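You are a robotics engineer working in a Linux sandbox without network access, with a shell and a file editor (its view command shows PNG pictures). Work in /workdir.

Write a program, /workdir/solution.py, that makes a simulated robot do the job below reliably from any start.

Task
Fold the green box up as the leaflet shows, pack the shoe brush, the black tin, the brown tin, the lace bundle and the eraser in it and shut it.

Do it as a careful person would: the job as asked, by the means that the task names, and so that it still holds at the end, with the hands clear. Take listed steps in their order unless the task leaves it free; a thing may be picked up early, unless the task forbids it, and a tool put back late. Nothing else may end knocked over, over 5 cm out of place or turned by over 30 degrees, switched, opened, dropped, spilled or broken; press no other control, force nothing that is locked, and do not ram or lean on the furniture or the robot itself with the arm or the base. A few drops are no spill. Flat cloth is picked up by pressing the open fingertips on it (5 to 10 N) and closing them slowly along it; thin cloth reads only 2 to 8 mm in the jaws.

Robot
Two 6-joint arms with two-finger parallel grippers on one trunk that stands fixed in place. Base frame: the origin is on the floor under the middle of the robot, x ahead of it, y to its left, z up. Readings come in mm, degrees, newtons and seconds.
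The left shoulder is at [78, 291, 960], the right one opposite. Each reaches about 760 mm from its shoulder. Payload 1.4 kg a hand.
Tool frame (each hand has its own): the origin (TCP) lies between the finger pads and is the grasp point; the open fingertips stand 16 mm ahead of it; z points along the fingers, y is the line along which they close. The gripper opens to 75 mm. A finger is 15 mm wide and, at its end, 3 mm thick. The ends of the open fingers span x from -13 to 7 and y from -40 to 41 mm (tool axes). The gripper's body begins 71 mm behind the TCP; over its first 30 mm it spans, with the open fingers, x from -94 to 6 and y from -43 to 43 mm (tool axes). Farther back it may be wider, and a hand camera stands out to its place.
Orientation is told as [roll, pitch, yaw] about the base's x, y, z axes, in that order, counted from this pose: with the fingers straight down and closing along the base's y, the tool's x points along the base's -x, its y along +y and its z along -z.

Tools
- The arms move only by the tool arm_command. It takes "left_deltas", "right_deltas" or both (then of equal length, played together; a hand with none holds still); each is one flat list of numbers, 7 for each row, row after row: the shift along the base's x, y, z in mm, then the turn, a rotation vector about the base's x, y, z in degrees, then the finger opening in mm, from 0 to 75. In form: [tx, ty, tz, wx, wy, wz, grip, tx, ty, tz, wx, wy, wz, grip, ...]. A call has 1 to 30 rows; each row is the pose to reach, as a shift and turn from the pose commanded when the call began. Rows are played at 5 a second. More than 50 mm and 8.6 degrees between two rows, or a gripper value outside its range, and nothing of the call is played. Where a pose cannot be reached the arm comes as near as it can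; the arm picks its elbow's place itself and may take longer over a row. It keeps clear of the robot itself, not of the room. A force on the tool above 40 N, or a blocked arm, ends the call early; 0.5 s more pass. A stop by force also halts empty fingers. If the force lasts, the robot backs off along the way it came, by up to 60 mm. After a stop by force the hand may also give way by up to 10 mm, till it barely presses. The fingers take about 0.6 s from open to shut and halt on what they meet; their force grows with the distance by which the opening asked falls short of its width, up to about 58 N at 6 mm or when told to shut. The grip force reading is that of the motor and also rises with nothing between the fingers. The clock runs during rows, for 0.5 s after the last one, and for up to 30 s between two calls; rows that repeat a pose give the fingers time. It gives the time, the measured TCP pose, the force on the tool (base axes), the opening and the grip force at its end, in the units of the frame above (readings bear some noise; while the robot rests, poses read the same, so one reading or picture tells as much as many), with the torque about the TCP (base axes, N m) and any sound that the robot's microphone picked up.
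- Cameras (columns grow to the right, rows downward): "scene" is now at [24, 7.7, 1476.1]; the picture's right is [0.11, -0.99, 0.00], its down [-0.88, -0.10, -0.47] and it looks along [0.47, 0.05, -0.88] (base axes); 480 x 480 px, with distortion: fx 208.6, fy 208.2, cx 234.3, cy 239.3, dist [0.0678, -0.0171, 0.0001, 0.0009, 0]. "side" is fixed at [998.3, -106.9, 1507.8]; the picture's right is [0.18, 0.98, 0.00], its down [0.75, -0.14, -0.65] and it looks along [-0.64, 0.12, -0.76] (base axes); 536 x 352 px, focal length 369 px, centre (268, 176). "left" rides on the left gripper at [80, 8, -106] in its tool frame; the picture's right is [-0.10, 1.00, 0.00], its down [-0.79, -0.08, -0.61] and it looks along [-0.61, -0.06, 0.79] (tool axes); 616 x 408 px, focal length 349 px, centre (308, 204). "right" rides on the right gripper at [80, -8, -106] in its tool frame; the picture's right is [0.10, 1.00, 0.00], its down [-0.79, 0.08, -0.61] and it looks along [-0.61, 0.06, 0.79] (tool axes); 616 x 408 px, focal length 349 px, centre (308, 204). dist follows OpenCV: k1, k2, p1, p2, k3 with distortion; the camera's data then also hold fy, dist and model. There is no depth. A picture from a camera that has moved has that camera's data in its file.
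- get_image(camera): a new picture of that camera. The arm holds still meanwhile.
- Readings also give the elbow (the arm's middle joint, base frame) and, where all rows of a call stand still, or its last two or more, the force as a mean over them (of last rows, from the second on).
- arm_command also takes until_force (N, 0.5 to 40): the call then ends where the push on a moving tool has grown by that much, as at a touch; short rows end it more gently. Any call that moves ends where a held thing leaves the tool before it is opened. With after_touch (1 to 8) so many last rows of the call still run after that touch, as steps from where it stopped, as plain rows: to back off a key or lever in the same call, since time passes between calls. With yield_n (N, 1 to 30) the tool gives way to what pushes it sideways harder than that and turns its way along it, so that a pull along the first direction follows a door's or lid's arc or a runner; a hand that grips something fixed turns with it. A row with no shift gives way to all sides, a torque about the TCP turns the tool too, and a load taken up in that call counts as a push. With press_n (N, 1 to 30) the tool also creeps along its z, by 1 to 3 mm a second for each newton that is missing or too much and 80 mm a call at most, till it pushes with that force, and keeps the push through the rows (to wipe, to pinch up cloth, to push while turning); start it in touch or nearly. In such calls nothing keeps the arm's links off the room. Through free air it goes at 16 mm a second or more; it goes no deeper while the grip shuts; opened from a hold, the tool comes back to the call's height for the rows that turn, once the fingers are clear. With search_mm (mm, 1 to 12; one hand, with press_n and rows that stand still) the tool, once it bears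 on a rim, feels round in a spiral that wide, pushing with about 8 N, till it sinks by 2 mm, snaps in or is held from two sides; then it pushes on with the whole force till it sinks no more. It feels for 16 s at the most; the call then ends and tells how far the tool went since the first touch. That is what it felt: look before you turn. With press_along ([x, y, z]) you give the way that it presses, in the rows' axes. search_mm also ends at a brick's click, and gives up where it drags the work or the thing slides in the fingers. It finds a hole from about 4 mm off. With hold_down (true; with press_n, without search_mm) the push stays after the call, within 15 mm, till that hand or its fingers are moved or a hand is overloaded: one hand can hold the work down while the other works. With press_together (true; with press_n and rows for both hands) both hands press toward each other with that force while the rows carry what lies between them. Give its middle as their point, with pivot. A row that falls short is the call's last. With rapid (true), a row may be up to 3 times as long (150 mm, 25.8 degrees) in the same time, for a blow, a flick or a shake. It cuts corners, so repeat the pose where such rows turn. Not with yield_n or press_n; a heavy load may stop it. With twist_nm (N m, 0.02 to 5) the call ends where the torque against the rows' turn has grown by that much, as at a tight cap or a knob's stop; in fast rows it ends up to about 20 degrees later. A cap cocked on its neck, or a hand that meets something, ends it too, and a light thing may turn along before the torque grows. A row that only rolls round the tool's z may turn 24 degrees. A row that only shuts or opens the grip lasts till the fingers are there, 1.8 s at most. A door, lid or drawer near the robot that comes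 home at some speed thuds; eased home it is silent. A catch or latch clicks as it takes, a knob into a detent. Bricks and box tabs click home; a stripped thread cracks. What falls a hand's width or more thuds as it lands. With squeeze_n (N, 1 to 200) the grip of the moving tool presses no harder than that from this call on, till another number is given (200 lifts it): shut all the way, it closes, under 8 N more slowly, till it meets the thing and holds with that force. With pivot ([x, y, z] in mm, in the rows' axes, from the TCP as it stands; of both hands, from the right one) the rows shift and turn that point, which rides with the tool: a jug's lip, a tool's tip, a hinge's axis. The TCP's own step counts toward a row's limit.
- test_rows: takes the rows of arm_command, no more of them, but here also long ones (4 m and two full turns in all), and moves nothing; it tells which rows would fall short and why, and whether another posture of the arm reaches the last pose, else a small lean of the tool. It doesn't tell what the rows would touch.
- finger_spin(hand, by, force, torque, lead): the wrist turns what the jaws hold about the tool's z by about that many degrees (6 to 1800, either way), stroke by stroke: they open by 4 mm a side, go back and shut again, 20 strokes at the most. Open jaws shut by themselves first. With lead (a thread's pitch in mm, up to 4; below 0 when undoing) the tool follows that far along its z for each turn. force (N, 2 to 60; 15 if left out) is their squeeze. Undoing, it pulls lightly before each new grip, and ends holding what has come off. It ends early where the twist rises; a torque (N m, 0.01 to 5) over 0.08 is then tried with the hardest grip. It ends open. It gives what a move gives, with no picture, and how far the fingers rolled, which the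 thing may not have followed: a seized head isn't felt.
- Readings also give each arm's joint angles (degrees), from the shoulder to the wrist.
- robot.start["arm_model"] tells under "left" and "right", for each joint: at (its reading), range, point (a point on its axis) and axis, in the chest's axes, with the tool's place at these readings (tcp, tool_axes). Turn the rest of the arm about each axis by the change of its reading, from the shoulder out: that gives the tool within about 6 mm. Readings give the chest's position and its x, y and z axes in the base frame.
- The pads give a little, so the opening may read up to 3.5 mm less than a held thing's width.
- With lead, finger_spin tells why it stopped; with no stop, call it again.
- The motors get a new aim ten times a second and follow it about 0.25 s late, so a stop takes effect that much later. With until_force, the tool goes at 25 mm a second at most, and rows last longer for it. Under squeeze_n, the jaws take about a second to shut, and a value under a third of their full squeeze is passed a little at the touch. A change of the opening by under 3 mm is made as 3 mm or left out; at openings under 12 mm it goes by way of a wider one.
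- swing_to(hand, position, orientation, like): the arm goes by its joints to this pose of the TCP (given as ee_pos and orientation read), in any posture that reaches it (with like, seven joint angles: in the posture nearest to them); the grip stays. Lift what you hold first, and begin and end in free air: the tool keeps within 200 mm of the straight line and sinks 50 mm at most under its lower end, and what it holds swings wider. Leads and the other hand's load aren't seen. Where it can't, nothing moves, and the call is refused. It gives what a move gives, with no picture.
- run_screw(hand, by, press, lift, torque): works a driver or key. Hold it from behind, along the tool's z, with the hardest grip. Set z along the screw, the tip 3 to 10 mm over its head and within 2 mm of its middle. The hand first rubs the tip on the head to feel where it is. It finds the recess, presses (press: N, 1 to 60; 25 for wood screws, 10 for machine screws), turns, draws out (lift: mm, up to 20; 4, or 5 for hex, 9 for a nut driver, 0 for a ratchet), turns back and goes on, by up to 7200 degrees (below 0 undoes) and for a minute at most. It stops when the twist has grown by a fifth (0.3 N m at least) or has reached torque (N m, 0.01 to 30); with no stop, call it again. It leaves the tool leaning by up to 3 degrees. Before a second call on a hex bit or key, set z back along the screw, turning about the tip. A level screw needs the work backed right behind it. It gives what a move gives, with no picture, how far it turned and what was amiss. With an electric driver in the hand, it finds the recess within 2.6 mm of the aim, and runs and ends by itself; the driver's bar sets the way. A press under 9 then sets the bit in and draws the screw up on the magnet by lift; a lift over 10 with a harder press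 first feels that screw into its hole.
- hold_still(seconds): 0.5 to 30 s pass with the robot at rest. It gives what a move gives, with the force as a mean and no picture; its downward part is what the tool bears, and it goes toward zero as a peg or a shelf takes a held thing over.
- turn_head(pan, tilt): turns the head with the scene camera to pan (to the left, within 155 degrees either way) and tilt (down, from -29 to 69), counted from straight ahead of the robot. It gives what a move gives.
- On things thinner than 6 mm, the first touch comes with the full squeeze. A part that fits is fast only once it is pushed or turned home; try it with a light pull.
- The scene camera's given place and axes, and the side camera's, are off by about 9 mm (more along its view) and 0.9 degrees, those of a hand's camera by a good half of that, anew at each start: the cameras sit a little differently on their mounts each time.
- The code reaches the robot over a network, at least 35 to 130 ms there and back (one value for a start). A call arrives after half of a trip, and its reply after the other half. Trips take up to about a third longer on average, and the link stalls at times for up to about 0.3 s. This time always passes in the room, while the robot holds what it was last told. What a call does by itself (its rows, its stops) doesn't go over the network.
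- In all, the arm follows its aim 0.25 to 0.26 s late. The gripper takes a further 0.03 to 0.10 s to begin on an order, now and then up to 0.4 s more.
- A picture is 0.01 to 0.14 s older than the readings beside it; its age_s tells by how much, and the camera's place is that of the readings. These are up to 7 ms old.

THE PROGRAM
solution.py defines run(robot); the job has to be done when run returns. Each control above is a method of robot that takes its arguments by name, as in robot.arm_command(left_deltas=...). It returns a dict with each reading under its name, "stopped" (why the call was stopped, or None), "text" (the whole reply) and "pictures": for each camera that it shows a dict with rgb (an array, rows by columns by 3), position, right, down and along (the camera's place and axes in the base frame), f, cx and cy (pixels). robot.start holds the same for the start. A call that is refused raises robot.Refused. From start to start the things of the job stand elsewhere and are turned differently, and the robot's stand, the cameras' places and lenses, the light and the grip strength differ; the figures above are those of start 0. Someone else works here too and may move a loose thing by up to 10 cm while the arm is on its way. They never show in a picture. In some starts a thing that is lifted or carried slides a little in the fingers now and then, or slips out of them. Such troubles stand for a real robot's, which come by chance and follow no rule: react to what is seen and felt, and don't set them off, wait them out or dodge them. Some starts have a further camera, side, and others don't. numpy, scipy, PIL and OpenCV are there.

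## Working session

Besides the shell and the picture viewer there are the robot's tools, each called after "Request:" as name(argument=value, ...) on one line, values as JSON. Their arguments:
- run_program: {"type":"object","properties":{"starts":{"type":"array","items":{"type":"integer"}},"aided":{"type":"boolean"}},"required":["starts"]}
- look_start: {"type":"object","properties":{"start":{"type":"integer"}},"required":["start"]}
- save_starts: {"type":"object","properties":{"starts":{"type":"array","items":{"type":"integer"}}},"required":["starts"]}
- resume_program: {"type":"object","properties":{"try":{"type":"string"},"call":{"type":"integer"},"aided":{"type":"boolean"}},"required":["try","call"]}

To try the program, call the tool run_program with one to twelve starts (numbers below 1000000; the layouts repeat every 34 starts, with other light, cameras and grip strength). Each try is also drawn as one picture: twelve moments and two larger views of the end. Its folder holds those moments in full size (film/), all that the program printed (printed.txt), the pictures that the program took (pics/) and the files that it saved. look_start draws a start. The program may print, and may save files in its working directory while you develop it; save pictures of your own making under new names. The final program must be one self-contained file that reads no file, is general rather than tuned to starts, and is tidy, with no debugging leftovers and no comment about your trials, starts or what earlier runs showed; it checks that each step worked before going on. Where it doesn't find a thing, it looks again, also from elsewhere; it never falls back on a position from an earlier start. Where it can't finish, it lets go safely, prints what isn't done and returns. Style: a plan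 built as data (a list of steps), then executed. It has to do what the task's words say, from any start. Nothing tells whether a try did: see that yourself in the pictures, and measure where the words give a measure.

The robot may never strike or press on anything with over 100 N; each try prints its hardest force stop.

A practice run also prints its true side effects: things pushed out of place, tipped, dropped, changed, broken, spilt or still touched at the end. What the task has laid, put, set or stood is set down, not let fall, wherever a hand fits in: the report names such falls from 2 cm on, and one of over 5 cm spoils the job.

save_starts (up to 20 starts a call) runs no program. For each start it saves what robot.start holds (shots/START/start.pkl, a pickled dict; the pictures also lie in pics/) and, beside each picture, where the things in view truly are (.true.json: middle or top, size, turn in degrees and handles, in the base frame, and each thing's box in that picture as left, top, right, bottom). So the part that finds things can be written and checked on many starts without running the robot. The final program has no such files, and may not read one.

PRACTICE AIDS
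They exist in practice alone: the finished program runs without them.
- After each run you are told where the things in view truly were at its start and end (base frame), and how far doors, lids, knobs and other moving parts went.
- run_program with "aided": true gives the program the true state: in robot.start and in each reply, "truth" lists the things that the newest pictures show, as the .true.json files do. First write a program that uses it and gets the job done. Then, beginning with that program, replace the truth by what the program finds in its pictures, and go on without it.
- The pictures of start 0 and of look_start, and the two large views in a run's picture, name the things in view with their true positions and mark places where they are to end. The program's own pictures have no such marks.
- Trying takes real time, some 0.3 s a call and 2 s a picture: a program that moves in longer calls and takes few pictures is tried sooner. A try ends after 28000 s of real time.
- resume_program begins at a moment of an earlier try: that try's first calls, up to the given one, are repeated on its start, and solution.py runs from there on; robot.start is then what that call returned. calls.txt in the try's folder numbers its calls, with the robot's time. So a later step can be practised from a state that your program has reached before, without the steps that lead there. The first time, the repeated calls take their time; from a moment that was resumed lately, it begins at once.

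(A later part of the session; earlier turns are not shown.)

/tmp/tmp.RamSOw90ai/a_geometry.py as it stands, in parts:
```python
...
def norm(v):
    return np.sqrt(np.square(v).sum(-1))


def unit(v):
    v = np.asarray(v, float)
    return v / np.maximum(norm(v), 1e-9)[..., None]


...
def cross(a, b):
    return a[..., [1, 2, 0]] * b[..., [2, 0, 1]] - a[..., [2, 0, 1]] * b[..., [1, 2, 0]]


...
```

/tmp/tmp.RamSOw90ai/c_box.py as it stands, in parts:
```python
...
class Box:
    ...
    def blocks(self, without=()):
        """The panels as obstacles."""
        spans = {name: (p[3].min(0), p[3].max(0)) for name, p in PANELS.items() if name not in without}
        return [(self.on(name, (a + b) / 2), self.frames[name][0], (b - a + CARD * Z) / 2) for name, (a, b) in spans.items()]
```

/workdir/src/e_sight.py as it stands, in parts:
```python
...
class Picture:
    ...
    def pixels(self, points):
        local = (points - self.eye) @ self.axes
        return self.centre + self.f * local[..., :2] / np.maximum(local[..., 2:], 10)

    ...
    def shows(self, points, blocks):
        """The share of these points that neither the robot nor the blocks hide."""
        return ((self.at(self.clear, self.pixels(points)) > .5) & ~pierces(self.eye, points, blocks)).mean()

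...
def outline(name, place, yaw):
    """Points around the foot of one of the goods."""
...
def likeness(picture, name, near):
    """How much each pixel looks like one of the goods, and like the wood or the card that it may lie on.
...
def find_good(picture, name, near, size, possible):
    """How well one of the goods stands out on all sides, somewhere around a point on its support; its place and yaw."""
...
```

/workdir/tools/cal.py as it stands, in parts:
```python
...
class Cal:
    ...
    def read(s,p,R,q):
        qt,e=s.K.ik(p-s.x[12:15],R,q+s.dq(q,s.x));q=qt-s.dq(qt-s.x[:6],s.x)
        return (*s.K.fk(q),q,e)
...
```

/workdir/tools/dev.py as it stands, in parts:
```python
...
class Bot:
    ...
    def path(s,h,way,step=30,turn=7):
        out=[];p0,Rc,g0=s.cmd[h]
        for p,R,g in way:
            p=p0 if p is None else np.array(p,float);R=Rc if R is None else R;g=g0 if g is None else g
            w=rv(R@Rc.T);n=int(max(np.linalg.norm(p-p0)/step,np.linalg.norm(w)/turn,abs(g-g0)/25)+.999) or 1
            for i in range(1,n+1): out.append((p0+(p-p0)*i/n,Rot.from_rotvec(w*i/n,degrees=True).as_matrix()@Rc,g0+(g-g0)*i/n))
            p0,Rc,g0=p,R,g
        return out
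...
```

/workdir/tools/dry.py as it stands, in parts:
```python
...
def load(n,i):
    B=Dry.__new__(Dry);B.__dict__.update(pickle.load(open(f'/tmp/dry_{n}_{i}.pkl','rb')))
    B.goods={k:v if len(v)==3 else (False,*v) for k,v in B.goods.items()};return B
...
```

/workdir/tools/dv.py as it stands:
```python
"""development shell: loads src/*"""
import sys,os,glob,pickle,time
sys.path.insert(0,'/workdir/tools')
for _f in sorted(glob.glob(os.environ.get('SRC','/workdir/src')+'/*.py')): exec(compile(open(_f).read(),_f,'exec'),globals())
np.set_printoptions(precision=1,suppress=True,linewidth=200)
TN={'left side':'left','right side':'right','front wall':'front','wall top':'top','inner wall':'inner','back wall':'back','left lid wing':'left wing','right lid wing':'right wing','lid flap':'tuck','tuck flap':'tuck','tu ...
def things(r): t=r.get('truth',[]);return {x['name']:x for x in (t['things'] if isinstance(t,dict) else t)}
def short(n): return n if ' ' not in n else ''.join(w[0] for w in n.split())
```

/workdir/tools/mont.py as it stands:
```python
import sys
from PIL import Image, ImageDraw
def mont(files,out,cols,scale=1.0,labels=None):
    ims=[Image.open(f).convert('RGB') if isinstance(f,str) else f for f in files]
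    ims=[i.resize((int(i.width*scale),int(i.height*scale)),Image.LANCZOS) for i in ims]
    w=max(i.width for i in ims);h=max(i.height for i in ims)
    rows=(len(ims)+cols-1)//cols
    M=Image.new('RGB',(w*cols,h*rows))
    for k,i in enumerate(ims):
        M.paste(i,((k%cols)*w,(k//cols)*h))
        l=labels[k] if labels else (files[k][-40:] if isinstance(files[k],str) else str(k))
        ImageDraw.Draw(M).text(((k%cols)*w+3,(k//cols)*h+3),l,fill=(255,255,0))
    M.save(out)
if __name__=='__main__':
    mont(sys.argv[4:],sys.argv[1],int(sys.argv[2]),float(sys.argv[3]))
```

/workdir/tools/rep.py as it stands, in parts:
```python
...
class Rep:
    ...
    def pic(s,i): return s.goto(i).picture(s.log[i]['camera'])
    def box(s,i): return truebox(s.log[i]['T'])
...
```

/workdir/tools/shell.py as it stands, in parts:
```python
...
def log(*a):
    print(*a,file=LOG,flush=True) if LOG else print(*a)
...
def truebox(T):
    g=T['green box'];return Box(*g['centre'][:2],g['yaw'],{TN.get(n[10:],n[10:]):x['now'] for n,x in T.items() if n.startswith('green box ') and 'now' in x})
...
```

```bash
cd /workdir; f(){ awk -F'[# ]' -v a=$2 -v b=$3 '$2>=a && $2<=b && / r lag|^#[0-9]+ r lag/ && /\| l|\| r/' runs/081_start$1/detail.txt | cut -c1-175; echo; }; f 17 357 366; f 17 377 386; f 17 448 462; f 12 245 258; f 1 296 306
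```

```text
#360 r lag [ 1.9  0.3 -0.4] F [ 0.  0. -3.] dev [ 0.2  1.8  0.1 -0.8 -0.   0.1] g49.9/0 | l lag [-0.  -2.2  0.3] F [  0.   0. -15.] dev [-0.5  3.6  1.   0.7 11.3  2.2] g0.0/35
#361 r lag [ 1.9 -4.  -1.1] F [ 0.   8.5 -1. ] dev [2.7 0.6 0.5 2.1 6.9 1.9] g50.8/4 | l lag [-0.   0.4  0.7] F [  0.   -5.9 -15. ] dev [-0.5  2.4 -0.4 -3.2 11.2  2. ] g0.0/35
#362 r lag [  5.5 -46.6   2.8] F [-0.   8.5 -2.3] dev [-0.1 -0.6 -0.   0.3  0.7  0.2] g49.9/0 | l lag [-0.3  1.9  0.7] F [  0.   -5.9 -15. ] dev [-0.4  2.4 -0.2 -3.1 11.2  2. 
#363 r lag [ 3.5 -2.9  1.8] F [0. 0. 0.] dev [ 0.1  0.4 -0.1  0.3 -0.1  0.1] g67.4/0 | l lag [-0.4  2.   0.2] F [  0.   0. -15.] dev [-0.3  3.2  1.3  2.  11.6  2.7] g0.0/35 |
#364 r lag [ 0.2  0.5 -0. ] F [0. 0. 0.] dev [-0.1 -0.3 -0.8  0.7 -0.2 -0. ] g67.4/0 | l lag [-0.4  2.   0.2] F [  0.   0. -15.] dev [-0.3  3.2  1.3  2.  11.6  2.7] g0.0/35 |

#380 r lag [ 1.   0.4 -0.8] F [ 0.  0. -3.] dev [ 0.2  1.8  0.6  0.3 -0.1  0.1] g49.9/0 | l lag [0.6 0.6 0.3] F [  0.   0. -15.] dev [-0.1  3.5  1.   1.  10.6  3.2] g0.0/38 |
#381 r lag [-0.  -2.8 -1.1] F [ 0.   8.5 -1. ] dev [2.9 0.4 1.  2.5 7.4 2.4] g50.8/3 | l lag [0.4 3.8 0.5] F [  0.   -5.9 -15. ] dev [ 0.   2.5 -0.4 -3.  10.3  2.7] g0.0/39 |
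#382 r lag [ 15.2 -53.5   8.5] F [ 0.   8.4 -2.6] dev [-0.1 -0.5 -0.3  0.2  0.6  0.3] g50.0/0 | l lag [0.2 4.3 0.6] F [ -0.   -5.9 -15. ] dev [ 0.   2.5 -0.3 -2.8 10.2  2.7] g

#450 r lag [3.  1.  0.6] F [ 0.  0. -3.] dev [ 0.2  1.5  0.8 -0.3  0.2  0.4] g50.0/0 | l lag [ 1.7 -1.9  0.1] F [  0.   0. -15.] dev [-0.3  3.5  1.4  1.2  7.9  2.2] g0.0/35 |
#451 r lag [ 1.1 -2.7 -0.9] F [ 0.   8.5 -1. ] dev [2.7 0.5 0.9 2.8 7.  2.4] g50.8/3 | l lag [ 1.7 -2.2  0.3] F [  0.   -5.9 -15. ] dev [-0.6  2.4 -0.3 -5.2  7.2  2.2] g0.0/35
#452 r lag [  3.1 -21.6   1.8] F [ 0.   8.2 -3.3] dev [1.3 0.5 0.3 2.3 4.2 1.6] g50.3/2 | l lag [ 1.6 -2.1  0.3] F [ -0.   -5.7 -15. ] dev [-0.7  2.5 -0.3 -4.7  7.3  2.3] g0.0
#453 r lag [-0.4 -0.7  0.3] F [0. 0. 0.] dev [-0.3  0.3 -0.2  0.2  0.2 -0.2] g50.0/0 | l lag [ 1.7 -1.9  0.3] F [  0.   0. -15.] dev [-0.5  3.3  1.4  1.5  8.4  2.7] g0.0/35 |
#454 r lag [-0.  -0.3 -1.5] F [0. 0. 0.] dev [ 0.1  0.8  0.3 -0.4 -0.   0.4] g50.0/0 | l lag [ 1.7 -1.9  0.3] F [  0.   0. -15.] dev [-0.5  3.3  1.3  1.7  8.4  2.7] g0.0/34 |
#455 r lag [ 0.9 -6.2 -1.6] F [-0.  4.  0.] dev [1.1 0.  0.6 0.7 2.4 1. ] g50.3/2 | l lag [ 1.7 -2.1  0.2] F [  0.   -2.8 -15. ] dev [-0.7  2.9  0.5 -1.5  8.   2.5] g0.0/35 |
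#456 r lag [ 3.  -9.2  3.1] F [ 0.   4.1 -0.4] dev [ 0.8 -0.8 -0.2  0.4  2.1  1. ] g50.2/1 | l lag [ 1.8 -2.   0.2] F [ -0.   -2.9 -15. ] dev [-0.7  2.8  0.5 -1.5  8.1  2.6] g
#457 r lag [ 2.2 -0.6  3. ] F [0. 0. 0.] dev [-0.2  0.3 -0.8  0.6  0.4 -0.3] g50.0/0 | l lag [ 1.9 -1.8  0.1] F [  0.   0. -15.] dev [-0.6  3.1  1.6  1.2  8.7  2.7] g0.0/34 |
#458 r lag [ 0.8 -0.9  2.5] F [0. 0. 0.] dev [0.  0.4 0.1 0.1 0.2 0.1] g50.0/0 | l lag [ 1.9 -1.7  0.1] F [  0.   0. -15.] dev [-0.6  3.1  1.6  1.3  8.7  2.7] g0.0/34 |
#459 r lag [  2.  -11.1   3.1] F [0. 3. 0.] dev [ 0.4 -0.7  0.3  0.5  0.9  0.6] g50.0/1 | l lag [ 1.9 -1.7  0.2] F [ -0.   -2.1 -15. ] dev [-0.7  2.8  0.8 -0.7  8.4  2.7] g0.0
#461 r lag [-3.7 -7.6 -0.7] F [ 0.   2.7 -0.7] dev [0.5 0.5 0.3 0.3 1.1 0.6] g50.2/1 | l lag [ 2.  -1.7  0.3] F [ -0.   -1.9 -15. ] dev [-0.7  2.9  0.8 -0.3  8.4  2.6] g0.0/35

#248 r lag [2.4 0.8 2.7] F [ 0.  0. -3.] dev [ 0.3  1.1 -0.1 -0.2 -0.  -0.1] g49.9/0 | l lag [ 1.9 -3.4 -0.3] F [  0.   0. -15.] dev [-0.3  3.2  1.4 -3.8  9.1  1.9] g0.0/45 |
#249 r lag [ 3.8 -3.1 -1. ] F [-0.   8.5 -1. ] dev [ 1.9  0.9  0.  -0.6  7.1  1.3] g50.5/4 | l lag [ 1.8 -4.   0. ] F [ -0.  -6. -15.] dev [-0.5  2.5 -0.2 -9.5  6.8  1.4] g0.0
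#250 r lag [ 3.5 -2.4 -0.7] F [ 0.   8.6 -1.8] dev [ 1.7 -0.3 -0.2 -1.2  7.6  1.7] g50.5/4 | l lag [ 1.8 -4.   0. ] F [ -0.  -6. -15.] dev [-0.5  2.5 -0.2 -9.5  6.8  1.4] g0.0
#251 r lag [3.7 1.4 2.5] F [0. 0. 0.] dev [-0.2  0.3 -0.7  0.7  0.2 -0.4] g49.9/0 | l lag [ 2.5 -3.3 -0.1] F [  0.   0. -15.] dev [-0.3  3.2  1.4 -3.6  9.2  2.1] g0.0/45 |
#252 r lag [ 0.6  1.7 -0.1] F [ 0.  0. -3.] dev [ 0.3  1.2  0.7 -1.2  0.2  0.2] g49.9/0 | l lag [ 2.5 -3.3 -0.1] F [  0.   0. -15.] dev [-0.3  3.2  1.4 -3.6  9.2  2.1] g0.0/44
#253 r lag [ 2.5  1.  -0.6] F [ 0.  4. -1.] dev [ 1.   0.7  0.2 -0.7  4.   0.8] g50.2/2 | l lag [ 2.  -3.8 -0.2] F [  0.   -2.8 -15. ] dev [-0.4  2.7  0.9 -6.8  8.1  1.7] g0.0
#254 r lag [ 3.1 -1.8 -3.2] F [-0.   4.  -0.1] dev [ 0.7 -0.2 -0.4 -1.5  3.5  0.7] g50.2/1 | l lag [ 2.  -3.7 -0.2] F [  0.   -2.8 -15. ] dev [-0.5  2.7  0.7 -6.5  8.3  1.9] g
#255 r lag [4.  0.6 2.1] F [0. 0. 0.] dev [-0.2  0.4 -0.5  0.4  0.1 -0.5] g49.9/0 | l lag [ 2.6 -3.4 -0.4] F [  0.   0. -15.] dev [-0.4  3.1  1.3 -3.6  9.5  2.1] g0.0/44 |
#256 r lag [ 1.9 -0.4  1.4] F [0. 0. 0.] dev [ 0.   0.7 -0.3  0.3  0.1 -0. ] g49.9/0 | l lag [ 2.6 -3.4 -0.4] F [  0.   0. -15.] dev [-0.4  3.2  1.2 -3.5  9.5  2.1] g0.0/44 |
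#257 r lag [ 2.4 -3.2  1.1] F [0. 3. 0.] dev [ 0.7  0.3 -0.  -0.1  1.9  0.5] g50.2/2 | l lag [ 2.2 -3.5 -0.1] F [ -0.   -2.1 -15. ] dev [-0.5  2.8  0.8 -5.7  8.6  2. ] g0.0/44

#298 r lag [-0.1  1.  -0.6] F [ 0.  0. -3.] dev [ 0.1  2.   0.3  1.  -0.   0.2] g50.0/0 | l lag [ 4.3 -2.5  1. ] F [  0.   0. -15.] dev [-0.1  2.9  1.6 -3.9 10.2  3. ] g0.0/40
#299 r lag [-1.1 -4.8 -1.5] F [ 0.   8.5 -1. ] dev [3.1 0.5 0.9 2.8 6.8 2.2] g50.5/4 | l lag [ 4.7 -1.9  0.9] F [ -0.  -6. -15.] dev [-0.4  2.1  0.2 -8.8  8.   3.2] g0.0/40 |
#300 r lag [-1.1 -5.9 -2.1] F [ 0.   8.5 -2.2] dev [2.8 0.6 0.6 2.9 7.3 2.4] g50.5/4 | l lag [ 5.  -1.4  1. ] F [ -0.   -5.9 -15. ] dev [-0.4  2.   0.2 -8.6  8.1  3.5] g0.0/40
#301 r lag [-0.1  2.1 -1. ] F [0. 0. 0.] dev [-0.1  0.5 -0.1  0.2  0.5  0.1] g50.0/0 | l lag [ 4.  -1.3  0.9] F [  0.   0. -15.] dev [-0.2  2.9  1.3 -3.1 10.6  3.2] g0.0/40 |
#302 r lag [0.2 0.8 1.2] F [ 0.  0. -3.] dev [0.2 1.6 0.7 0.7 0.3 0.2] g50.0/0 | l lag [ 4.  -1.1  0.8] F [  0.   0. -15.] dev [-0.2  2.8  1.3 -3.1 10.7  3.1] g0.0/40 |
#303 r lag [-0. -3. -1.] F [-0.  4. -1.] dev [1.6 0.1 1.1 0.8 2.9 0.9] g50.2/1 | l lag [ 4.7 -1.6  1.3] F [ -0.   -2.8 -15. ] dev [-0.4  2.5  0.3 -5.   9.7  3.1] g0.0/40 |
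#304 r lag [  2.  -10.5  -2.7] F [-0.   4.  -0.1] dev [ 1.  -0.3  0.1  0.1  2.5  0.7] g50.2/1 | l lag [ 4.8 -1.4  1.2] F [  0.   -2.8 -15. ] dev [-0.4  2.5  0.4 -5.   9.9  3.1
#305 r lag [-1.5 -0.7 -1.8] F [0. 0. 0.] dev [-0.3  0.3  0.3 -0.   0.3 -0.2] g50.0/0 | l lag [ 4.7 -1.2  1.3] F [  0.   0. -15.] dev [-0.2  2.7  1.3 -3.  11.   2.9] g0.0/40 |
#306 r lag [-0.8  1.1  3. ] F [0. 0. 0.] dev [0.2 0.1 0.5 0.1 0.1 0.5] g50.0/0 | l lag [ 4.7 -1.2  1.3] F [  0.   0. -15.] dev [-0.2  2.7  1.3 -3.  11.   2.9] g0.0/40 |
```

```bash
cd /workdir; cat > /tmp/a.py <<'E'
from shell import *
for n in (1,4,5,7,12,17,24):
    d=pickle.load(open(f'runs/081_start{n}/state_7.pkl','rb'));t=truebox(d['_T']);b=d['box']
    print(n,t.where.round(),*[f'{short(k)}={t.folds[k]:.0f}/{b.folds[k]:.0f}' for k in ('left','right','left front ear','right front ear','front','top','inner','left back ear','right back ear')])
E
./py /tmp/a.py; ls runs/081_start17/film runs/081_start17 | head -60 | tr '\n' ' '
```

```text
1 [390. 210.  50.] left=84/83 right=88/89 lfe=86/83 rfe=70/81 front=0/-1 top=0/1 inner=0/1 lbe=-13/-9 rbe=86/88
4 [333.  79.  26.] left=87/88 right=88/88 lfe=87/84 rfe=86/85 front=-0/-0 top=0/-1 inner=-0/-0 lbe=-13/-11 rbe=86/87
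5 [308. 156.  46.] left=87/86 right=90/90 lfe=87/85 rfe=86/85 front=0/-1 top=0/1 inner=0/1 lbe=-14/-15 rbe=87/87
7 [313. 136.  44.] left=86/87 right=92/92 lfe=86/86 rfe=87/88 front=-0/0 top=0/0 inner=-0/1 lbe=-14/-9 rbe=-38/82
12 [317.  36.  25.] left=87/87 right=88/89 lfe=86/84 rfe=87/86 front=0/-0 top=0/-0 inner=0/0 lbe=-13/-16 rbe=86/87
17 [369.  80.  57.] left=88/88 right=89/88 lfe=86/84 rfe=87/86 front=0/-2 top=0/1 inner=0/2 lbe=-14/-13 rbe=86/87
24 [335. 271.  54.] left=82/81 right=92/93 lfe=87/85 rfe=86/85 front=-0/-2 top=0/1 inner=0/1 lbe=-13/-9 rbe=-31/86
runs/081_start17: calls.txt detail.txt film film.png log.txt pics printed.txt rec.pkl solution.py state_0.pkl state_1.pkl state_10.pkl state_11.pkl state_12.pkl state_13.pkl state_14.pkl state_15.pkl state_16.pkl state_2.pkl state_3.pkl state_4.pkl state_5.pkl state_6.pkl state_7.pkl state_8.pkl state_9.pkl stop_161.pkl stop_685.pkl stop_696.pkl stop_833.pkl stop_964.pkl stop_965.pkl  runs/081_start17/film: 00_0s.png 01_377s.png 02_738s.png 03_1039s.png 04_1233s.png 05_1348s.png 06_1449s.png 07_1549s.png 08_1683s.png 09_1811s.png 10_1921s.png 11_2019s.png 
```

```bash
cd /workdir; for n in 17 12 4; do echo "== $n"; awk '/^15 /,0' runs/081_start$n/log.txt | cut -c1-150 | grep -v '^    #' | grep -v ' see ' | awk '/miss/{m++;next} {if(m){printf "   miss x%d\n",m;m=0}; print}' | head -64; done
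```

```text
== 17
15 pack the shoe brush #761 t=1590 real=2421 cpu=177 rows=4825
   spot shoe  p250 [-14. -17.] 0
   miss x1
   spot shoe  p252 [-11. -14.] 0
   spot shoe  p253 [-12.  -5.] 5
  #771 fetch right 34 lean [29, 28]
   spot shoe  p257 [ -8. -15.] 0
  put at [ 38. -38.  14.] -4 slot [ 28 -36   0]
16 pack the black tin #791 t=1642 real=2495 cpu=180 rows=5005
   spot black p261 [-15. -22.] 0
   spot black p262 [-18. -12.] 0
  #796 fetch right 55 lean [42, 28]
pack the black tin: the fingers did not get hold of the black tin
   spot black p266 [-13. -14.] 0
   spot black p267 [-19. -18.] 0
  #810 fetch right 55 lean [42, 28]
pack the black tin: the fingers did not get hold of the black tin
   spot black p271 [-17. -17.] 0
   spot black p272 [-17. -18.] 0
  #823 fetch right 55 lean [49, 35]
pack the black tin: a move was cut short: right hand out of reach, approached as far as the arm can: row 1 (row 1: the arm can't take that pose from t
   miss x28
pack the black tin: the black tin is nowhere to be seen
   miss x24
pack the black tin: the black tin is nowhere to be seen
   miss x24
pack the black tin: the black tin is nowhere to be seen
stopped at 16: could not pack the black tin
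== 12
15 pack the shoe brush #620 t=1342 real=2085 cpu=165 rows=3856
   miss x3
pack the shoe brush: the shoe brush does not lie still
  #647 fetch right 34 lean [7, 7]
pack the shoe brush: the right hand cannot reach that
  #657 fetch right 34 lean [7, 7]
pack the shoe brush: the right hand cannot reach that
  #667 fetch right 34 lean [7, 7]
pack the shoe brush: the right hand cannot reach that
  #676 fetch right 34 lean [7, 7]
pack the shoe brush: the right hand cannot reach that
  #685 fetch right 34 lean [7, 7]
pack the shoe brush: the right hand cannot reach that
stopped at 15: could not pack the shoe brush
== 4
15 pack the shoe brush #657 t=1414 real=2143 cpu=148 rows=4039
   spot shoe  p212 [-18.   4.] -4
  #661 fetch right 34 lean [42, 42]
  put at [ 40. -33.  14.] 3 slot [ 28 -36   0]
16 pack the black tin #686 t=1456 real=2206 cpu=151 rows=4164
   spot black p224 [-4. -9.] 0
   spot black p225 [-8. -3.] 0
  #690 fetch right 55 lean [49, 35]
   miss x1
  put at [62. 31. 13.] -33 slot [57 33  0]
17 pack the brown tin #712 t=1499 real=2262 cpu=152 rows=4304
   spot brown p234 [-6. -8.] 0
   spot brown p235 [-7. -5.] 0
  #717 fetch right 55 lean [53, 42]
  put at [-1. 31. 13.] -54 slot [-6 33  0]
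18 pack the lace bundle #736 t=1538 real=2316 cpu=154 rows=4425
  #740 fetch right 24 lean [7, 10]
  put at [-64.  31.  12.] -90 slot [-64  35  90]
19 pack the eraser #761 t=1575 real=2367 cpu=155 rows=4538
  shift [-30. -23.  39.]
  go r30 [carrying, left, 40, 15, 1] None
   spot erase p259 [-7. -5.] 3
  #783 fetch right 30 lean [21, 14]
   miss x1
  put at [-65. -38.  13.] 91 slot [-60 -36   0]
20 shut the lid #804 t=1643 real=2474 cpu=162 rows=4731
  shift [-21. 144. -86.]
  go l30 [carrying, left, -40, 0, 1] None
  go l26 [shutting, 50, -1, 15, -30] (array([-90., -89.]), 487)
```

```bash
cd /workdir; awk -F'[# ]' '$2>=795 && $2<=836' runs/081_start17/detail.txt | cut -c1-125; cat > /tmp/a.py <<'E'
from shell import *
for f in ('081_start17/stop_833.pkl',)+tuple(x[5:] for x in glob.glob('runs/081_start1/stop_7*')):
    was,tr,text,now=pickle.load(open('runs/'+f,'rb'))
    print(f,[l[:260] for l in text.split('\n') if 'reach' in l or 'stopp' in l or 'right_joint' in l or 'right joint' in l])
    h=was[1];print(h.low,h.high);print('cmd',h.command,'read',h.read,'tgt',h.target)
    for k,v in tr.items(): print(k,len(v),v[0][0],v[-1][0])
    print('now',now[1].read)
E
./py /tmp/a.py
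```

```text
#795 r lag [ 0.  -2.6  2.8] F [0. 0. 0.] dev [-0.   0.4  0.2 -0.5 -0.2 -0. ] g74.6/0 |
#797 r lag [ 1.3 -1.1  0.7] F [0. 0. 0.] dev [ 0.2  0.9 -0.5  0.1 -0.3  0.1] g74.6/0 |
#798 r lag [ 2.5 -3.   6.1] F [0. 0. 0.] dev [ 0.   0.6 -0.9  0.5  0.2 -0.2] g0.0/9 |
#799 r lag [-0.1 -0.4  1.4] F [0. 0. 0.] dev [ 0.1  0.2 -0.1  0.3 -0.  -0.1] g0.0/9 |
#800 r lag [ 1.3 -1.7  1. ] F [0. 0. 0.] dev [ 0.1 -0.2 -0.4  0.8 -0.1  0. ] g0.0/9 |
#801 l lag [0.8 1.1 1.6] F [0. 0. 0.] dev [ 0.   0.   0.5 -0.3 -0.2  0.4] g74.6/0 |
#802 r lag [ 0.  -2.2 -0.8] F [0. 0. 0.] dev [-0.4 -0.3  0.4  0.3  0.5 -0.7] g74.6/0 |
#806 r lag [-0.2  0.8  0.3] F [0. 0. 0.] dev [-0.2  0.5 -0.5 -0.2 -0.1 -0.3] g74.6/0 |
#808 r lag [-0.6 -1.4 -0.6] F [0. 0. 0.] dev [ 0.   0.9 -1.3  0.2 -0.1 -0.4] g74.6/0 |
#809 r lag [-2.6  1.3 -0.9] F [0. 0. 0.] dev [ 0.   0.3 -0.3  0.2 -0.1 -0.3] g74.6/0 |
#811 r lag [-0.7 -0.4  1.5] F [0. 0. 0.] dev [ 0.1  0.2  0.7 -0.4 -0.2  0.1] g74.6/0 |
#812 r lag [ 1.1 -1.2  7.9] F [0. 0. 0.] dev [ 0.1 -0.3  0.5 -0.1  0.1 -0. ] g0.0/15 |
#813 r lag [-0.5  0.3  0.5] F [0. 0. 0.] dev [ 0.1  0.2  0.9 -0.6 -0.1  0.2] g0.0/15 |
#814 r lag [-0.4  1.5  2.7] F [0. 0. 0.] dev [ 0.2 -1.1  1.  -0.2 -0.2  0.3] g0.0/14 |
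#815 l lag [0.4 0.7 2.2] F [0. 0. 0.] dev [-0.1 -0.   0.1 -0.3 -0.1  0.2] g74.6/0 |
#816 r lag [ 0.1 -0.5  0.9] F [0. 0. 0.] dev [-0.3 -0.5  0.4  0.5  0.6 -0.5] g75.0/0 |
#820 r lag [-1.4  2.8  0.2] F [0. 0. 0.] dev [-0.4 -0.1  0.5 -0.6  0.2 -0.1] g75.0/0 |
#822 r lag [-2.4  0.4 -1.2] F [0. 0. 0.] dev [ 0.1  0.3  0.1 -0.6 -0.3 -0.2] g75.0/0 |
#824 r lag [ 0.4 -1.   2.6] F [0. 0. 0.] dev [ 0.1  0.3  0.5 -0.6 -0.1  0.1] g75.0/0 |
#825 r lag [-0.1 -1.5  6.4] F [0. 0. 0.] dev [ 0.  -0.1  0.3  0.1 -0.1 -0. ] g53.5/20 |
#826 r lag [ 1.5 -0.8  3.4] F [0. 0. 0.] dev [ 0.1 -0.9 -0.1 -0.3  0.1 -0.1] g53.5/19 |
#827 r lag [ 2.7 -1.5  4.2] F [0. 0. 0.] dev [ 0.3 -0.8  0.3  0.  -0.  -0.2] g53.5/20 |
#831 r lag [ 2.4 -0.8  5.9] F [0. 0. 0.] dev [ 0.2 -0.   0.4 -0.5 -0.1 -0.1] g53.5/19 |
#832 r lag [ 0.7 -0.  -0.3] F [ 0.  0. -3.] dev [ 0.3  1.5  1.9  0.2 -0.8  0. ] g53.4/20 |
#833 r lag [0. 0. 0.] F [0. 0. 0.] dev [0. 0. 0. 0. 0. 0.] g64.4/0 |
#834 r lag [ 1.2 -0.5  3.9] F [0. 0. 0.] dev [ 0.2  3.5 -9.4  9.  -0.6 -0.1] g75.0/0 |
#835 r lag [15.2 -6.1 29.2] F [0. 0. 0.] dev [-0.1  1.4 -9.9  8.5 -0.1  0.2] g75.0/0 |
#836 l lag [ 1.6 -0.4 -0.4] F [0. 0. 0.] dev [ 0.5 -0.3  0.5  0.3 -0.3  0.6] g74.6/0 |
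081_start17/stop_833.pkl ['right_joint angles: [45.0, 68.9, 0.0, 48.6, 32.9, 66.7, -35.8]', "right hand out of reach, approached as far as the arm can: row 1 (row 1: the arm can't take that pose from this posture; short by 0.0 mm and 4.0 degrees)", "right joints allow a turn about the tool's z of: [160.0, -80.0]"]
[-148.  -178.   -11.7  -74.3  -88.  -118. ] [173.   28.  161.3 101.7  88.  118. ]
cmd [ 45.2 -19.2  36.3  47.1  22.7 -35.9] read [ 45.  -20.7  34.5  47.   23.5 -36. ] tgt [ 44.6 -20.2  35.   47.4  22.2 -35.7]
right 5 [ 44.6 -20.2  35.   47.4  22.2 -35.7] [ 44.6 -20.2  35.   47.4  22.2 -35.7]
now [ 45.  -20.9  34.6  46.8  23.3 -35.8]
081_start1/stop_721.pkl ['right_joint angles: [48.4, 50.7, 0.0, 86.3, 3.6, 83.4, -10.5]', "right hand out of reach, approached as far as the arm can: row 1 (row 1: the arm can't take that pose from this posture; short by 0.0 mm and 4.0 degrees)", "right joints allow a turn about the tool's z of: [130.0, -110.0]"]
[-148.  -178.   -11.8  -74.3  -88.  -118. ] [173.   28.  161.2 101.7  88.  118. ]
cmd [ 48.6 -37.   72.7  19.4   6.3 -10.7] read [ 48.5 -39.1  72.6  17.3   6.5 -10.5] tgt [ 48.4 -38.3  71.6  22.3   6.6  -9.5]
right 5 [ 48.4 -38.3  71.6  22.3   6.6  -9.5] [ 48.4 -38.3  71.6  22.3   6.6  -9.5]
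now [ 48.4 -39.3  72.6  17.4   6.6 -10.6]
```

```bash
cd /workdir; cat > /tmp/a.py <<'E'
from rep import *
R=Rep('081_start17');ims=[]
for i in (261,262,267,272,276,277):
    P=R.pic(i);ims.append(Image.fromarray(P.rgb))
mont(ims,'v/a.png',3,.75)
T=R.log[262]['T'];print(T['black tin'],R.log[277]['T']['black tin'],R.box(277).where)
E
./py /tmp/a.py
```

```text
{'name': 'black tin', 'centre': [673.0, -61.0, 759.0], 'size': [55.0, 55.0, 20.0], 'yaw': -59.0, 'tilt': 0, 'foot_top_z': [749.0, 769.0]} {'name': 'black tin', 'centre': [453.0, 159.0, 753.0], 'size': [55.0, 55.0, 20.0], 'yaw': 14.0, 'tilt': 0, 'foot_top_z': [743.0, 763.0]} [457.  84.  66.]
```

View /workdir/v/a.png

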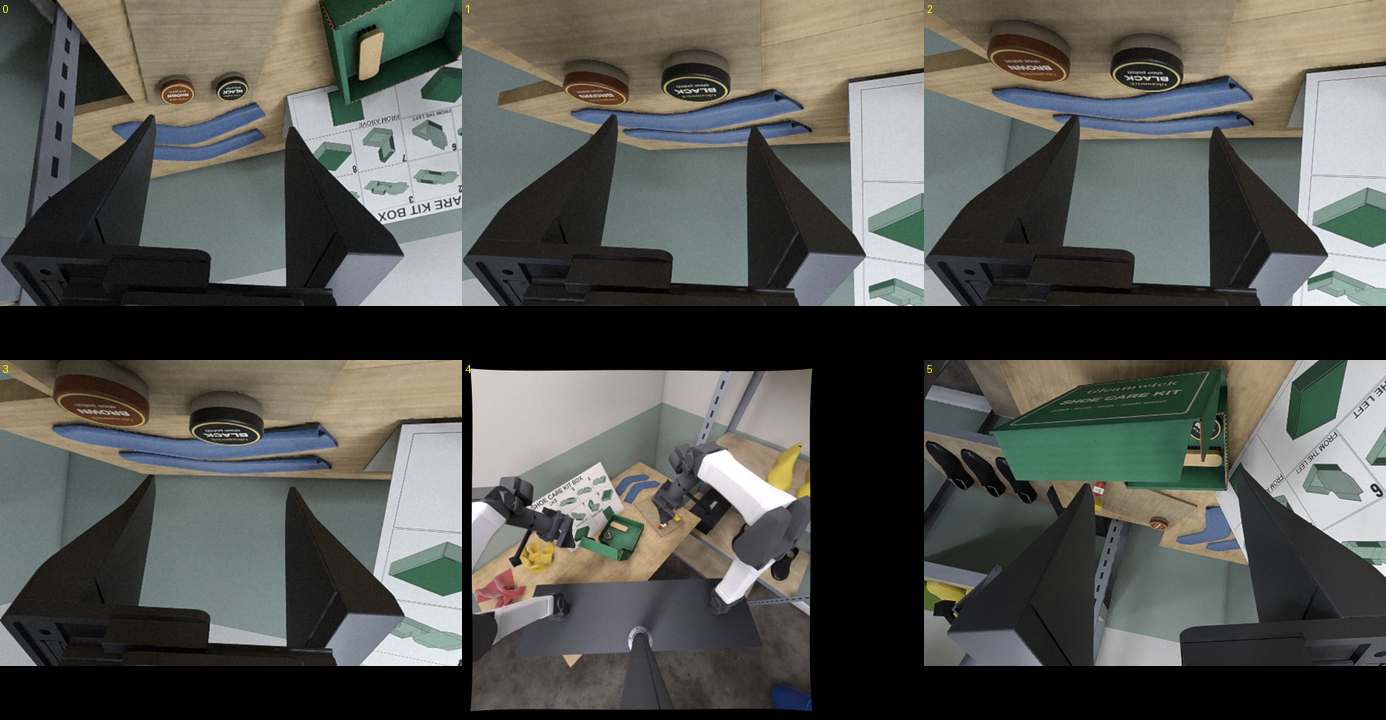

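```bash
cd /workdir; cat > /tmp/a.py <<'E'
from rep import *
def size(P,name,near):
    L=likeness(P,name,near)[0]>.5;n,lab,st,c=cv2.connectedComponentsWithStats(np.uint8(L));px=P.pixels(near)
    k=1+np.argmin(norm(c[1:]-px)+999*(st[1:,4]<300));ys,xs=np.nonzero(lab==k);hull=cv2.convexHull(np.c_[xs,ys].astype(np.int32))[:,0].astype(float)
    rays=P.rays(hull);mid=unit(P.rays(c[k]));side=unit(cross(mid,Z));a=np.arctan2(rays@side,rays@mid);w=np.ptp(a)+1/P.f
    return 27.5/np.sin(w/2),mid
for run,idx in (('081_start17',(261,262,267,272)),('081_start1',(194,213)),('081_start4',(225,235))):
  R=Rep(run)
  for i in idx:
    P=R.pic(i);T=R.log[i]['T'];e=R.B.box.where-R.box(i).where
    for name in ('black tin','brown tin'):
        c=np.array(T[name]['centre'])
        if c[2]<756: continue
        far,ray=size(P,name,c+e*[1,1,0]);p=P.eye+far*ray
        print(run,i,name[:5],'size-based minus true',(p-c).round(),'range',round(far),'elev',round(np.degrees(np.arcsin(-ray[2]))),'box e',e.round(),getattr(R.B,R.log[i]['camera']).read.round())
E
./py /tmp/a.py
```

```text
081_start17 261 black size-based minus true [-32. -41.  19.] range 411 elev 39 box e [-6. -7. -1.] [  0. -51.  39.  85.  25. -27.]
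081_start17 261 brown size-based minus true [ -6. -11.  -9.] range 449 elev 40 box e [-6. -7. -1.] [  0. -51.  39.  85.  25. -27.]
081_start17 262 black size-based minus true [-106.  -34.   42.] range 107 elev 26 box e [-6. -7. -1.] [ 23. -38.  58.  26.  -6.   8.]
081_start17 262 brown size-based minus true [-10. -14.  -4.] range 254 elev 21 box e [-6. -7. -1.] [ 23. -38.  58.  26.  -6.   8.]
081_start17 267 black size-based minus true [-96. -43.  40.] range 106 elev 28 box e [-5. -8. -1.] [ 21. -32.  48.  30.   0.   0.]
081_start17 267 brown size-based minus true [-10. -17.  -4.] range 225 elev 25 box e [-5. -8. -1.] [ 21. -32.  48.  30.   0.   0.]
081_start17 272 black size-based minus true [-132.  -69.   47.] range 60 elev 22 box e [-5. -7. -0.] [ 19. -33.  54.  17.   4.  -3.]
081_start17 272 brown size-based minus true [ -9. -15.  -3.] range 200 elev 21 box e [-5. -7. -0.] [ 19. -33.  54.  17.   4.  -3.]
081_start1 194 black size-based minus true [-54.  12.  21.] range 146 elev 24 box e [-12.   2.   1.] [-30. -37.  59.  26.   9. -10.]
081_start1 194 brown size-based minus true [-12.  -1.   6.] range 271 elev 16 box e [-12.   2.   1.] [-30. -37.  59.  26.   9. -10.]
081_start1 213 brown size-based minus true [-15.  -2.  -2.] range 199 elev 19 box e [-11.   3.   1.] [ 26. -34.  56.  15. -12.   9.]
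081_start4 225 black size-based minus true [-60. -41.  21.] range 136 elev 21 box e [-1.  3.  1.] [ 24. -35.  59.  16.   5.  -2.]
081_start4 225 brown size-based minus true [-3. -2. -2.] range 243 elev 17 box e [-1.  3.  1.] [ 24. -35.  59.  16.   5.  -2.]
081_start4 235 brown size-based minus true [-4. -1. -4.] range 210 elev 18 box e [-1.  2.  0.] [ 18. -30.  52.  12.   2.   1.]
```

```bash
cd /workdir; cat > /tmp/a.py <<'E'
from rep import *
R=Rep('081_start17')
for i in (261,262,263,266,267,268,271,272): print(i,R.log[i]['call'],R.log[i]['camera'],R.log[i]['T']['black tin']['centre'],R.log[i]['goods'].get('black tin'))
R=Rep('081_start1')
for i in (231,232,233,236,238,239): print(i,R.log[i]['call'],R.log[i]['camera'],R.log[i]['T']['lace bundle'],R.log[i]['goods'].get('lace bundle'))
E
./py /tmp/a.py; sed -n '795,800p' runs/081_start17/calls.txt | cut -c1-200;  awk -F'[# ]' '$2>=761 && $2<=764' runs/081_start1/detail.txt | cut -c1-125; awk '/^18 /,/^19 /' runs/081_start1/log.txt | cut -c1-100
```

```text
261 794 right [673.0, -61.0, 759.0] (False, array([654.1, -82.7, 749. ]), np.float64(21.523041212910762))
262 796 right [673.0, -61.0, 759.0] (False, array([657.5, -82.9, 749. ]), np.float64(31.375650387300993))
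263 803 scene [690.0, -58.0, 759.0] (False, array([654.7, -72.7, 749. ]), np.float64(31.375650387300993))
266 807 right [690.0, -58.0, 759.0] (False, array([654.7, -72.7, 749. ]), np.float64(31.375650387300993))
267 810 right [690.0, -58.0, 759.0] (False, array([677.2, -72.2, 749. ]), np.float64(29.286139967705463))
268 817 scene [708.0, -57.0, 759.0] (False, array([670.7, -76.2, 749. ]), np.float64(45.90637583795867))
271 821 right [708.0, -57.0, 759.0] (False, array([670.7, -76.2, 749. ]), np.float64(45.90637583795867))
272 823 right [708.0, -57.0, 759.0] (False, array([690.6, -74. , 749. ]), np.float64(43.11961060973702))
231 758 right {'name': 'lace bundle', 'centre': [500.0, -116.0, 758.0], 'size': [74.0, 24.0, 17.0], 'yaw': -45.0, 'tilt': 0, 'foot_top_z': [749.0, 766.0]} (False, array([ 485.1, -121.3,  749. ]), np.float64(-46.230621538913674))
232 761 right {'name': 'lace bundle', 'centre': [500.0, -116.0, 758.0], 'size': [74.0, 24.0, 17.0], 'yaw': -45.0, 'tilt': 0, 'foot_top_z': [749.0, 766.0]} (False, array([ 485.3, -120.1,  749. ]), np.float64(-44.13449088885457))
233 768 scene {'name': 'lace bundle', 'centre': [585.0, -77.0, 758.0], 'size': [74.0, 24.0, 17.0], 'yaw': -52.0, 'tilt': 0, 'foot_top_z': [749.0, 766.0]} (False, array([ 481.3, -116.6,  749. ]), np.float64(-45.362812328473495))
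236 772 right {'name': 'lace bundle', 'centre': [585.0, -77.0, 758.0], 'size': [74.0, 24.0, 17.0], 'yaw': -52.0, 'tilt': 0, 'foot_top_z': [749.0, 766.0]} (False, array([ 481.3, -116.6,  749. ]), np.float64(-45.362812328473495))
238 778 right {'name': 'lace bundle', 'centre': [585.0, -77.0, 758.0], 'size': [74.0, 24.0, 17.0], 'yaw': -52.0, 'tilt': 0, 'foot_top_z': [749.0, 766.0]} (False, array([ 481.3, -116.6,  749. ]), np.float64(-45.362812328473495))
239 779 left {'name': 'lace bundle', 'centre': [585.0, -77.0, 758.0], 'size': [74.0, 24.0, 17.0], 'yaw': -52.0, 'tilt': 0, 'foot_top_z': [749.0, 766.0]} (False, array([ 481.3, -116.6,  749. ]), np.float64(-45.362812328473495))
795 1648.2 s arm_command
796 1648.3 s get_image
797 1651.1 s arm_command
798 1656.1 s arm_command
799 1657.5 s arm_command
800 1659.2 s arm_command
#762 r lag [3.9 0.9 2.3] F [0. 0. 0.] dev [ 0.   0.1  0.7 -0.8  0.5  0.2] g41.9/0 |
#763 r lag [2.3 2.3 2.5] F [0. 0. 0.] dev [ 0.1 -0.   0.8 -0.4  0.4  0.2] g0.0/0 |
#764 r lag [ 0.   3.1 -0.3] F [0. 0. 0.] dev [ 0.   0.1  0.3 -0.6 -0.2  0.2] g0.0/0 |
18 pack the lace bundle #756 t=1497 real=2193 cpu=115 rows=4611
   spot lace  p231 [-15.  -4.] 1
   spot lace  p232 [-19.  -1.] 0
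  #761 fetch right 24 lean [28, 29]
pack the lace bundle: the fingers did not get hold of the lace bundle
  #770 see 0.89 p236 [453.  98.  71.] e [-11.   1.   1.] lfe=90-9 
   miss lace  p236
   miss lace  p237
   miss lace  p238
   miss lace  p239
   spot lace  p241 [-15.  -2.] 1
   spot lace  p242 [-14.   0.] 1
  #787 fetch right 24 lean [29, 21]
pack the lace bundle: the right hand cannot reach that
  #792 see 0.88 p246 [453.  98.  71.] e [-11.   2.   1.] lfe=90-9 rfe=90-11 
   spot lace  p246 [-15.  -4.] 0
   spot lace  p247 [-14.  -1.] 1
  #796 fetch right 24 lean [10, 7]
  #803 see 0.84 p251 [453.  98.  71.] e [-14.   3.   1.] lfe=90-9 rfe=90-11 
   spot lace  p251 [-14.   2.] 0
  put at [-66. -23.  12.] -90 slot [-64 -22  90]
  #814 see 0.87 p255 [453.  98.  71.] e [-11.   2.   0.] lfe=90-9 rfe=90-11 
19 pack the eraser #814 t=1579 real=2301 cpu=119 rows=4863
```

```bash
cd /workdir; cat > /tmp/a.py <<'E'
from rep import *
ims=[];lab=[]
for run,idx,name in (('081_start1',(198,199,200,201),'black tin'),('081_start1',(220,221,222,223),'brown tin'),('081_start17',(279,280,281,282),'black tin')):
  R=Rep(run)
  for i in idx:
    P=R.pic(i);T=R.log[i]['T'];B=R.B;e=B.box.where-R.box(i).where;c=np.array(T[name]['centre'])+e*[1,1,0]-10*Z
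    rating,place,yaw=find_good(P,name,c,40,B.bare);sh=P.shows(outline(name,c,0)+20*Z,B.box.blocks())
    px=P.pixels(c+10*Z).astype(int);L=likeness(P,name,c)[0];im=np.pad(P.rgb,((80,80),(80,80),(0,0)));L=np.pad(L,80);px=np.clip(px,0,[P.rgb.shape[1]-1,P.rgb.shape[0]-1])
    a=im[px[1]:px[1]+160,px[0]:px[0]+160];b=np.uint8(255*L[px[1]:px[1]+160,px[0]:px[0]+160,None]*np.ones(3))
    ims.append(Image.fromarray(np.hstack([a,b])));lab.append(f'{i} r{rating:.2f} s{sh:.2f} {(place-c)[:2].round()}')
mont(ims,'v/a.png',4,1,lab)
E
./py /tmp/a.py
```

```text
(no output)
```

View /workdir/v/a.png

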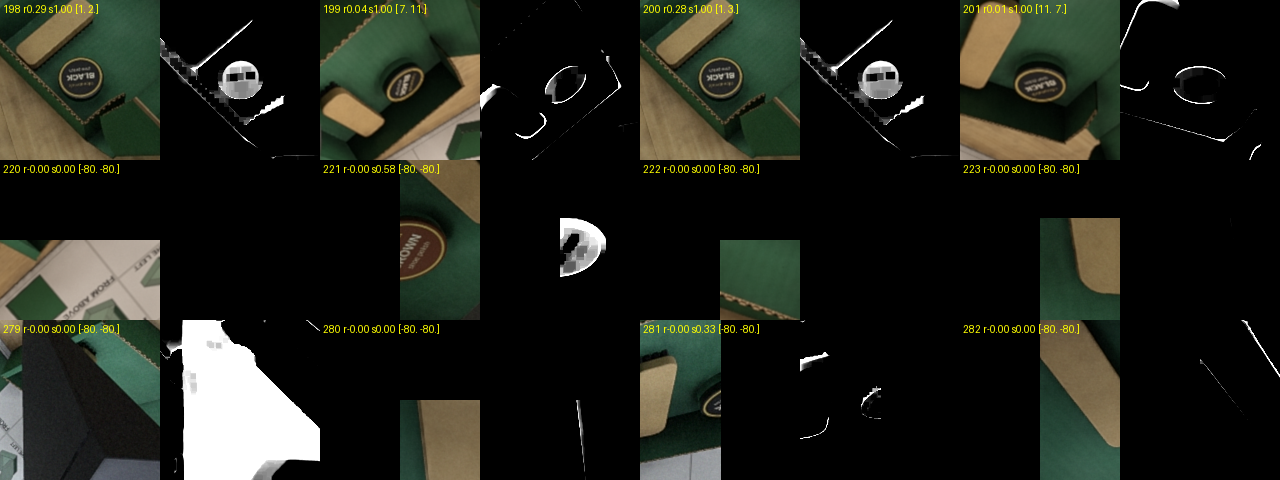

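```bash
cd /workdir; cat > tools/traytest.py <<'E'
"""ratings of goods in the tray: at their true places, and the best false one in the tray"""
from rep import *
import collections
cache='/tmp/trayset.pkl'
if not os.path.exists(cache) or len(sys.argv)>2:
    S=[]
    for run in sys.argv[2:]:
        R=Rep(run);n0=pickle.load(open(R.dir+'/state_15.pkl','rb'))['_n']
        for i,e in enumerate(R.log):
            if e['call']>n0 and e['camera']!='scene':
                P=R.pic(i);B=R.B;t=R.box(i)
                if P.shows(B.box.place([(u,v,20) for u in(-50,0,50) for v in(-40,40)]),B.box.blocks())>.6 and i%2: 
                    P.rgb=None;P.colours=np.float16(P.colours);P.green=np.float16(P.green);P.clear=np.float16(P.clear)
                    S.append((run,i,P,B.box,{n:B.box.place((np.array(e['T'][n]['centre'])-t.origin)@t.R*[1,1,0]+3*Z) for n in GOODS}))
    pickle.dump(S,open(cache,'wb'))
S=pickle.load(open(cache,'rb'));out=collections.defaultdict(list)
for run,i,P,box,G in S:
    P.colours=np.float32(P.colours);P.green=np.float32(P.green);P.clear=np.float32(P.clear)
    tray=lambda p:(abs((p-box.origin)@box.R)[...,:2]<[101,91]).all(-1)
    for n in GOODS:
        if sys.argv[1]!='all' and sys.argv[1] not in n: continue
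        if tray(G[n]) and P.shows(outline(n,G[n],box.yaw)+GOODS[n][2]*Z,box.blocks())>.9:
            r,p,y=find_good(P,n,G[n],40,tray);out[n].append(f'{r:.2f}/{norm((p-G[n])[:2]):.0f}')
        elif not tray(G[n]):
            r,p,y=find_good(P,n,box.origin+3*Z,100,tray);out[n+' false'].append(f'{r:.2f}')
for k,v in sorted(out.items()): print(k,len(v),*(sorted(v)[::-1][:6] if 'false' in k else sorted(v)[:14]))
E
./py tools/traytest.py all 081_start1 081_start4 081_start17 081_start7
```

```text
black tin 34 0.00/17 0.00/25 0.00/26 0.00/29 0.01/15 0.01/15 0.01/16 0.01/18 0.01/19 0.01/22 0.01/38 0.01/40 0.02/22 0.02/28
black tin false 14 0.16 0.05 0.03 0.02 0.02 0.01
brown tin 25 0.00/26 0.01/3 0.03/5 0.09/4 0.10/1 0.10/21 0.12/10 0.12/6 0.13/2 0.22/3 0.28/8 0.34/3 0.35/3 0.35/8
brown tin false 41 0.02 0.01 0.01 0.00 0.00 0.00
eraser 8 -0.00/108 0.17/40 0.27/35 0.75/4 0.86/4 1.00/11 1.00/2 1.00/5
eraser false 56 0.04 0.04 0.03 0.02 0.02 0.02
lace bundle 4 0.20/7 0.38/38 0.59/2 0.61/3
lace bundle false 51 0.30 0.29 0.29 0.27 0.25 0.20
shoe brush 36 -0.00/150 0.65/3 0.82/9 0.89/2 0.91/3 0.92/4 0.93/2 0.96/3 0.97/3 0.98/11 0.98/2 0.98/3 0.98/4 0.98/4
shoe brush false 3 0.10 0.08 -0.00
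```

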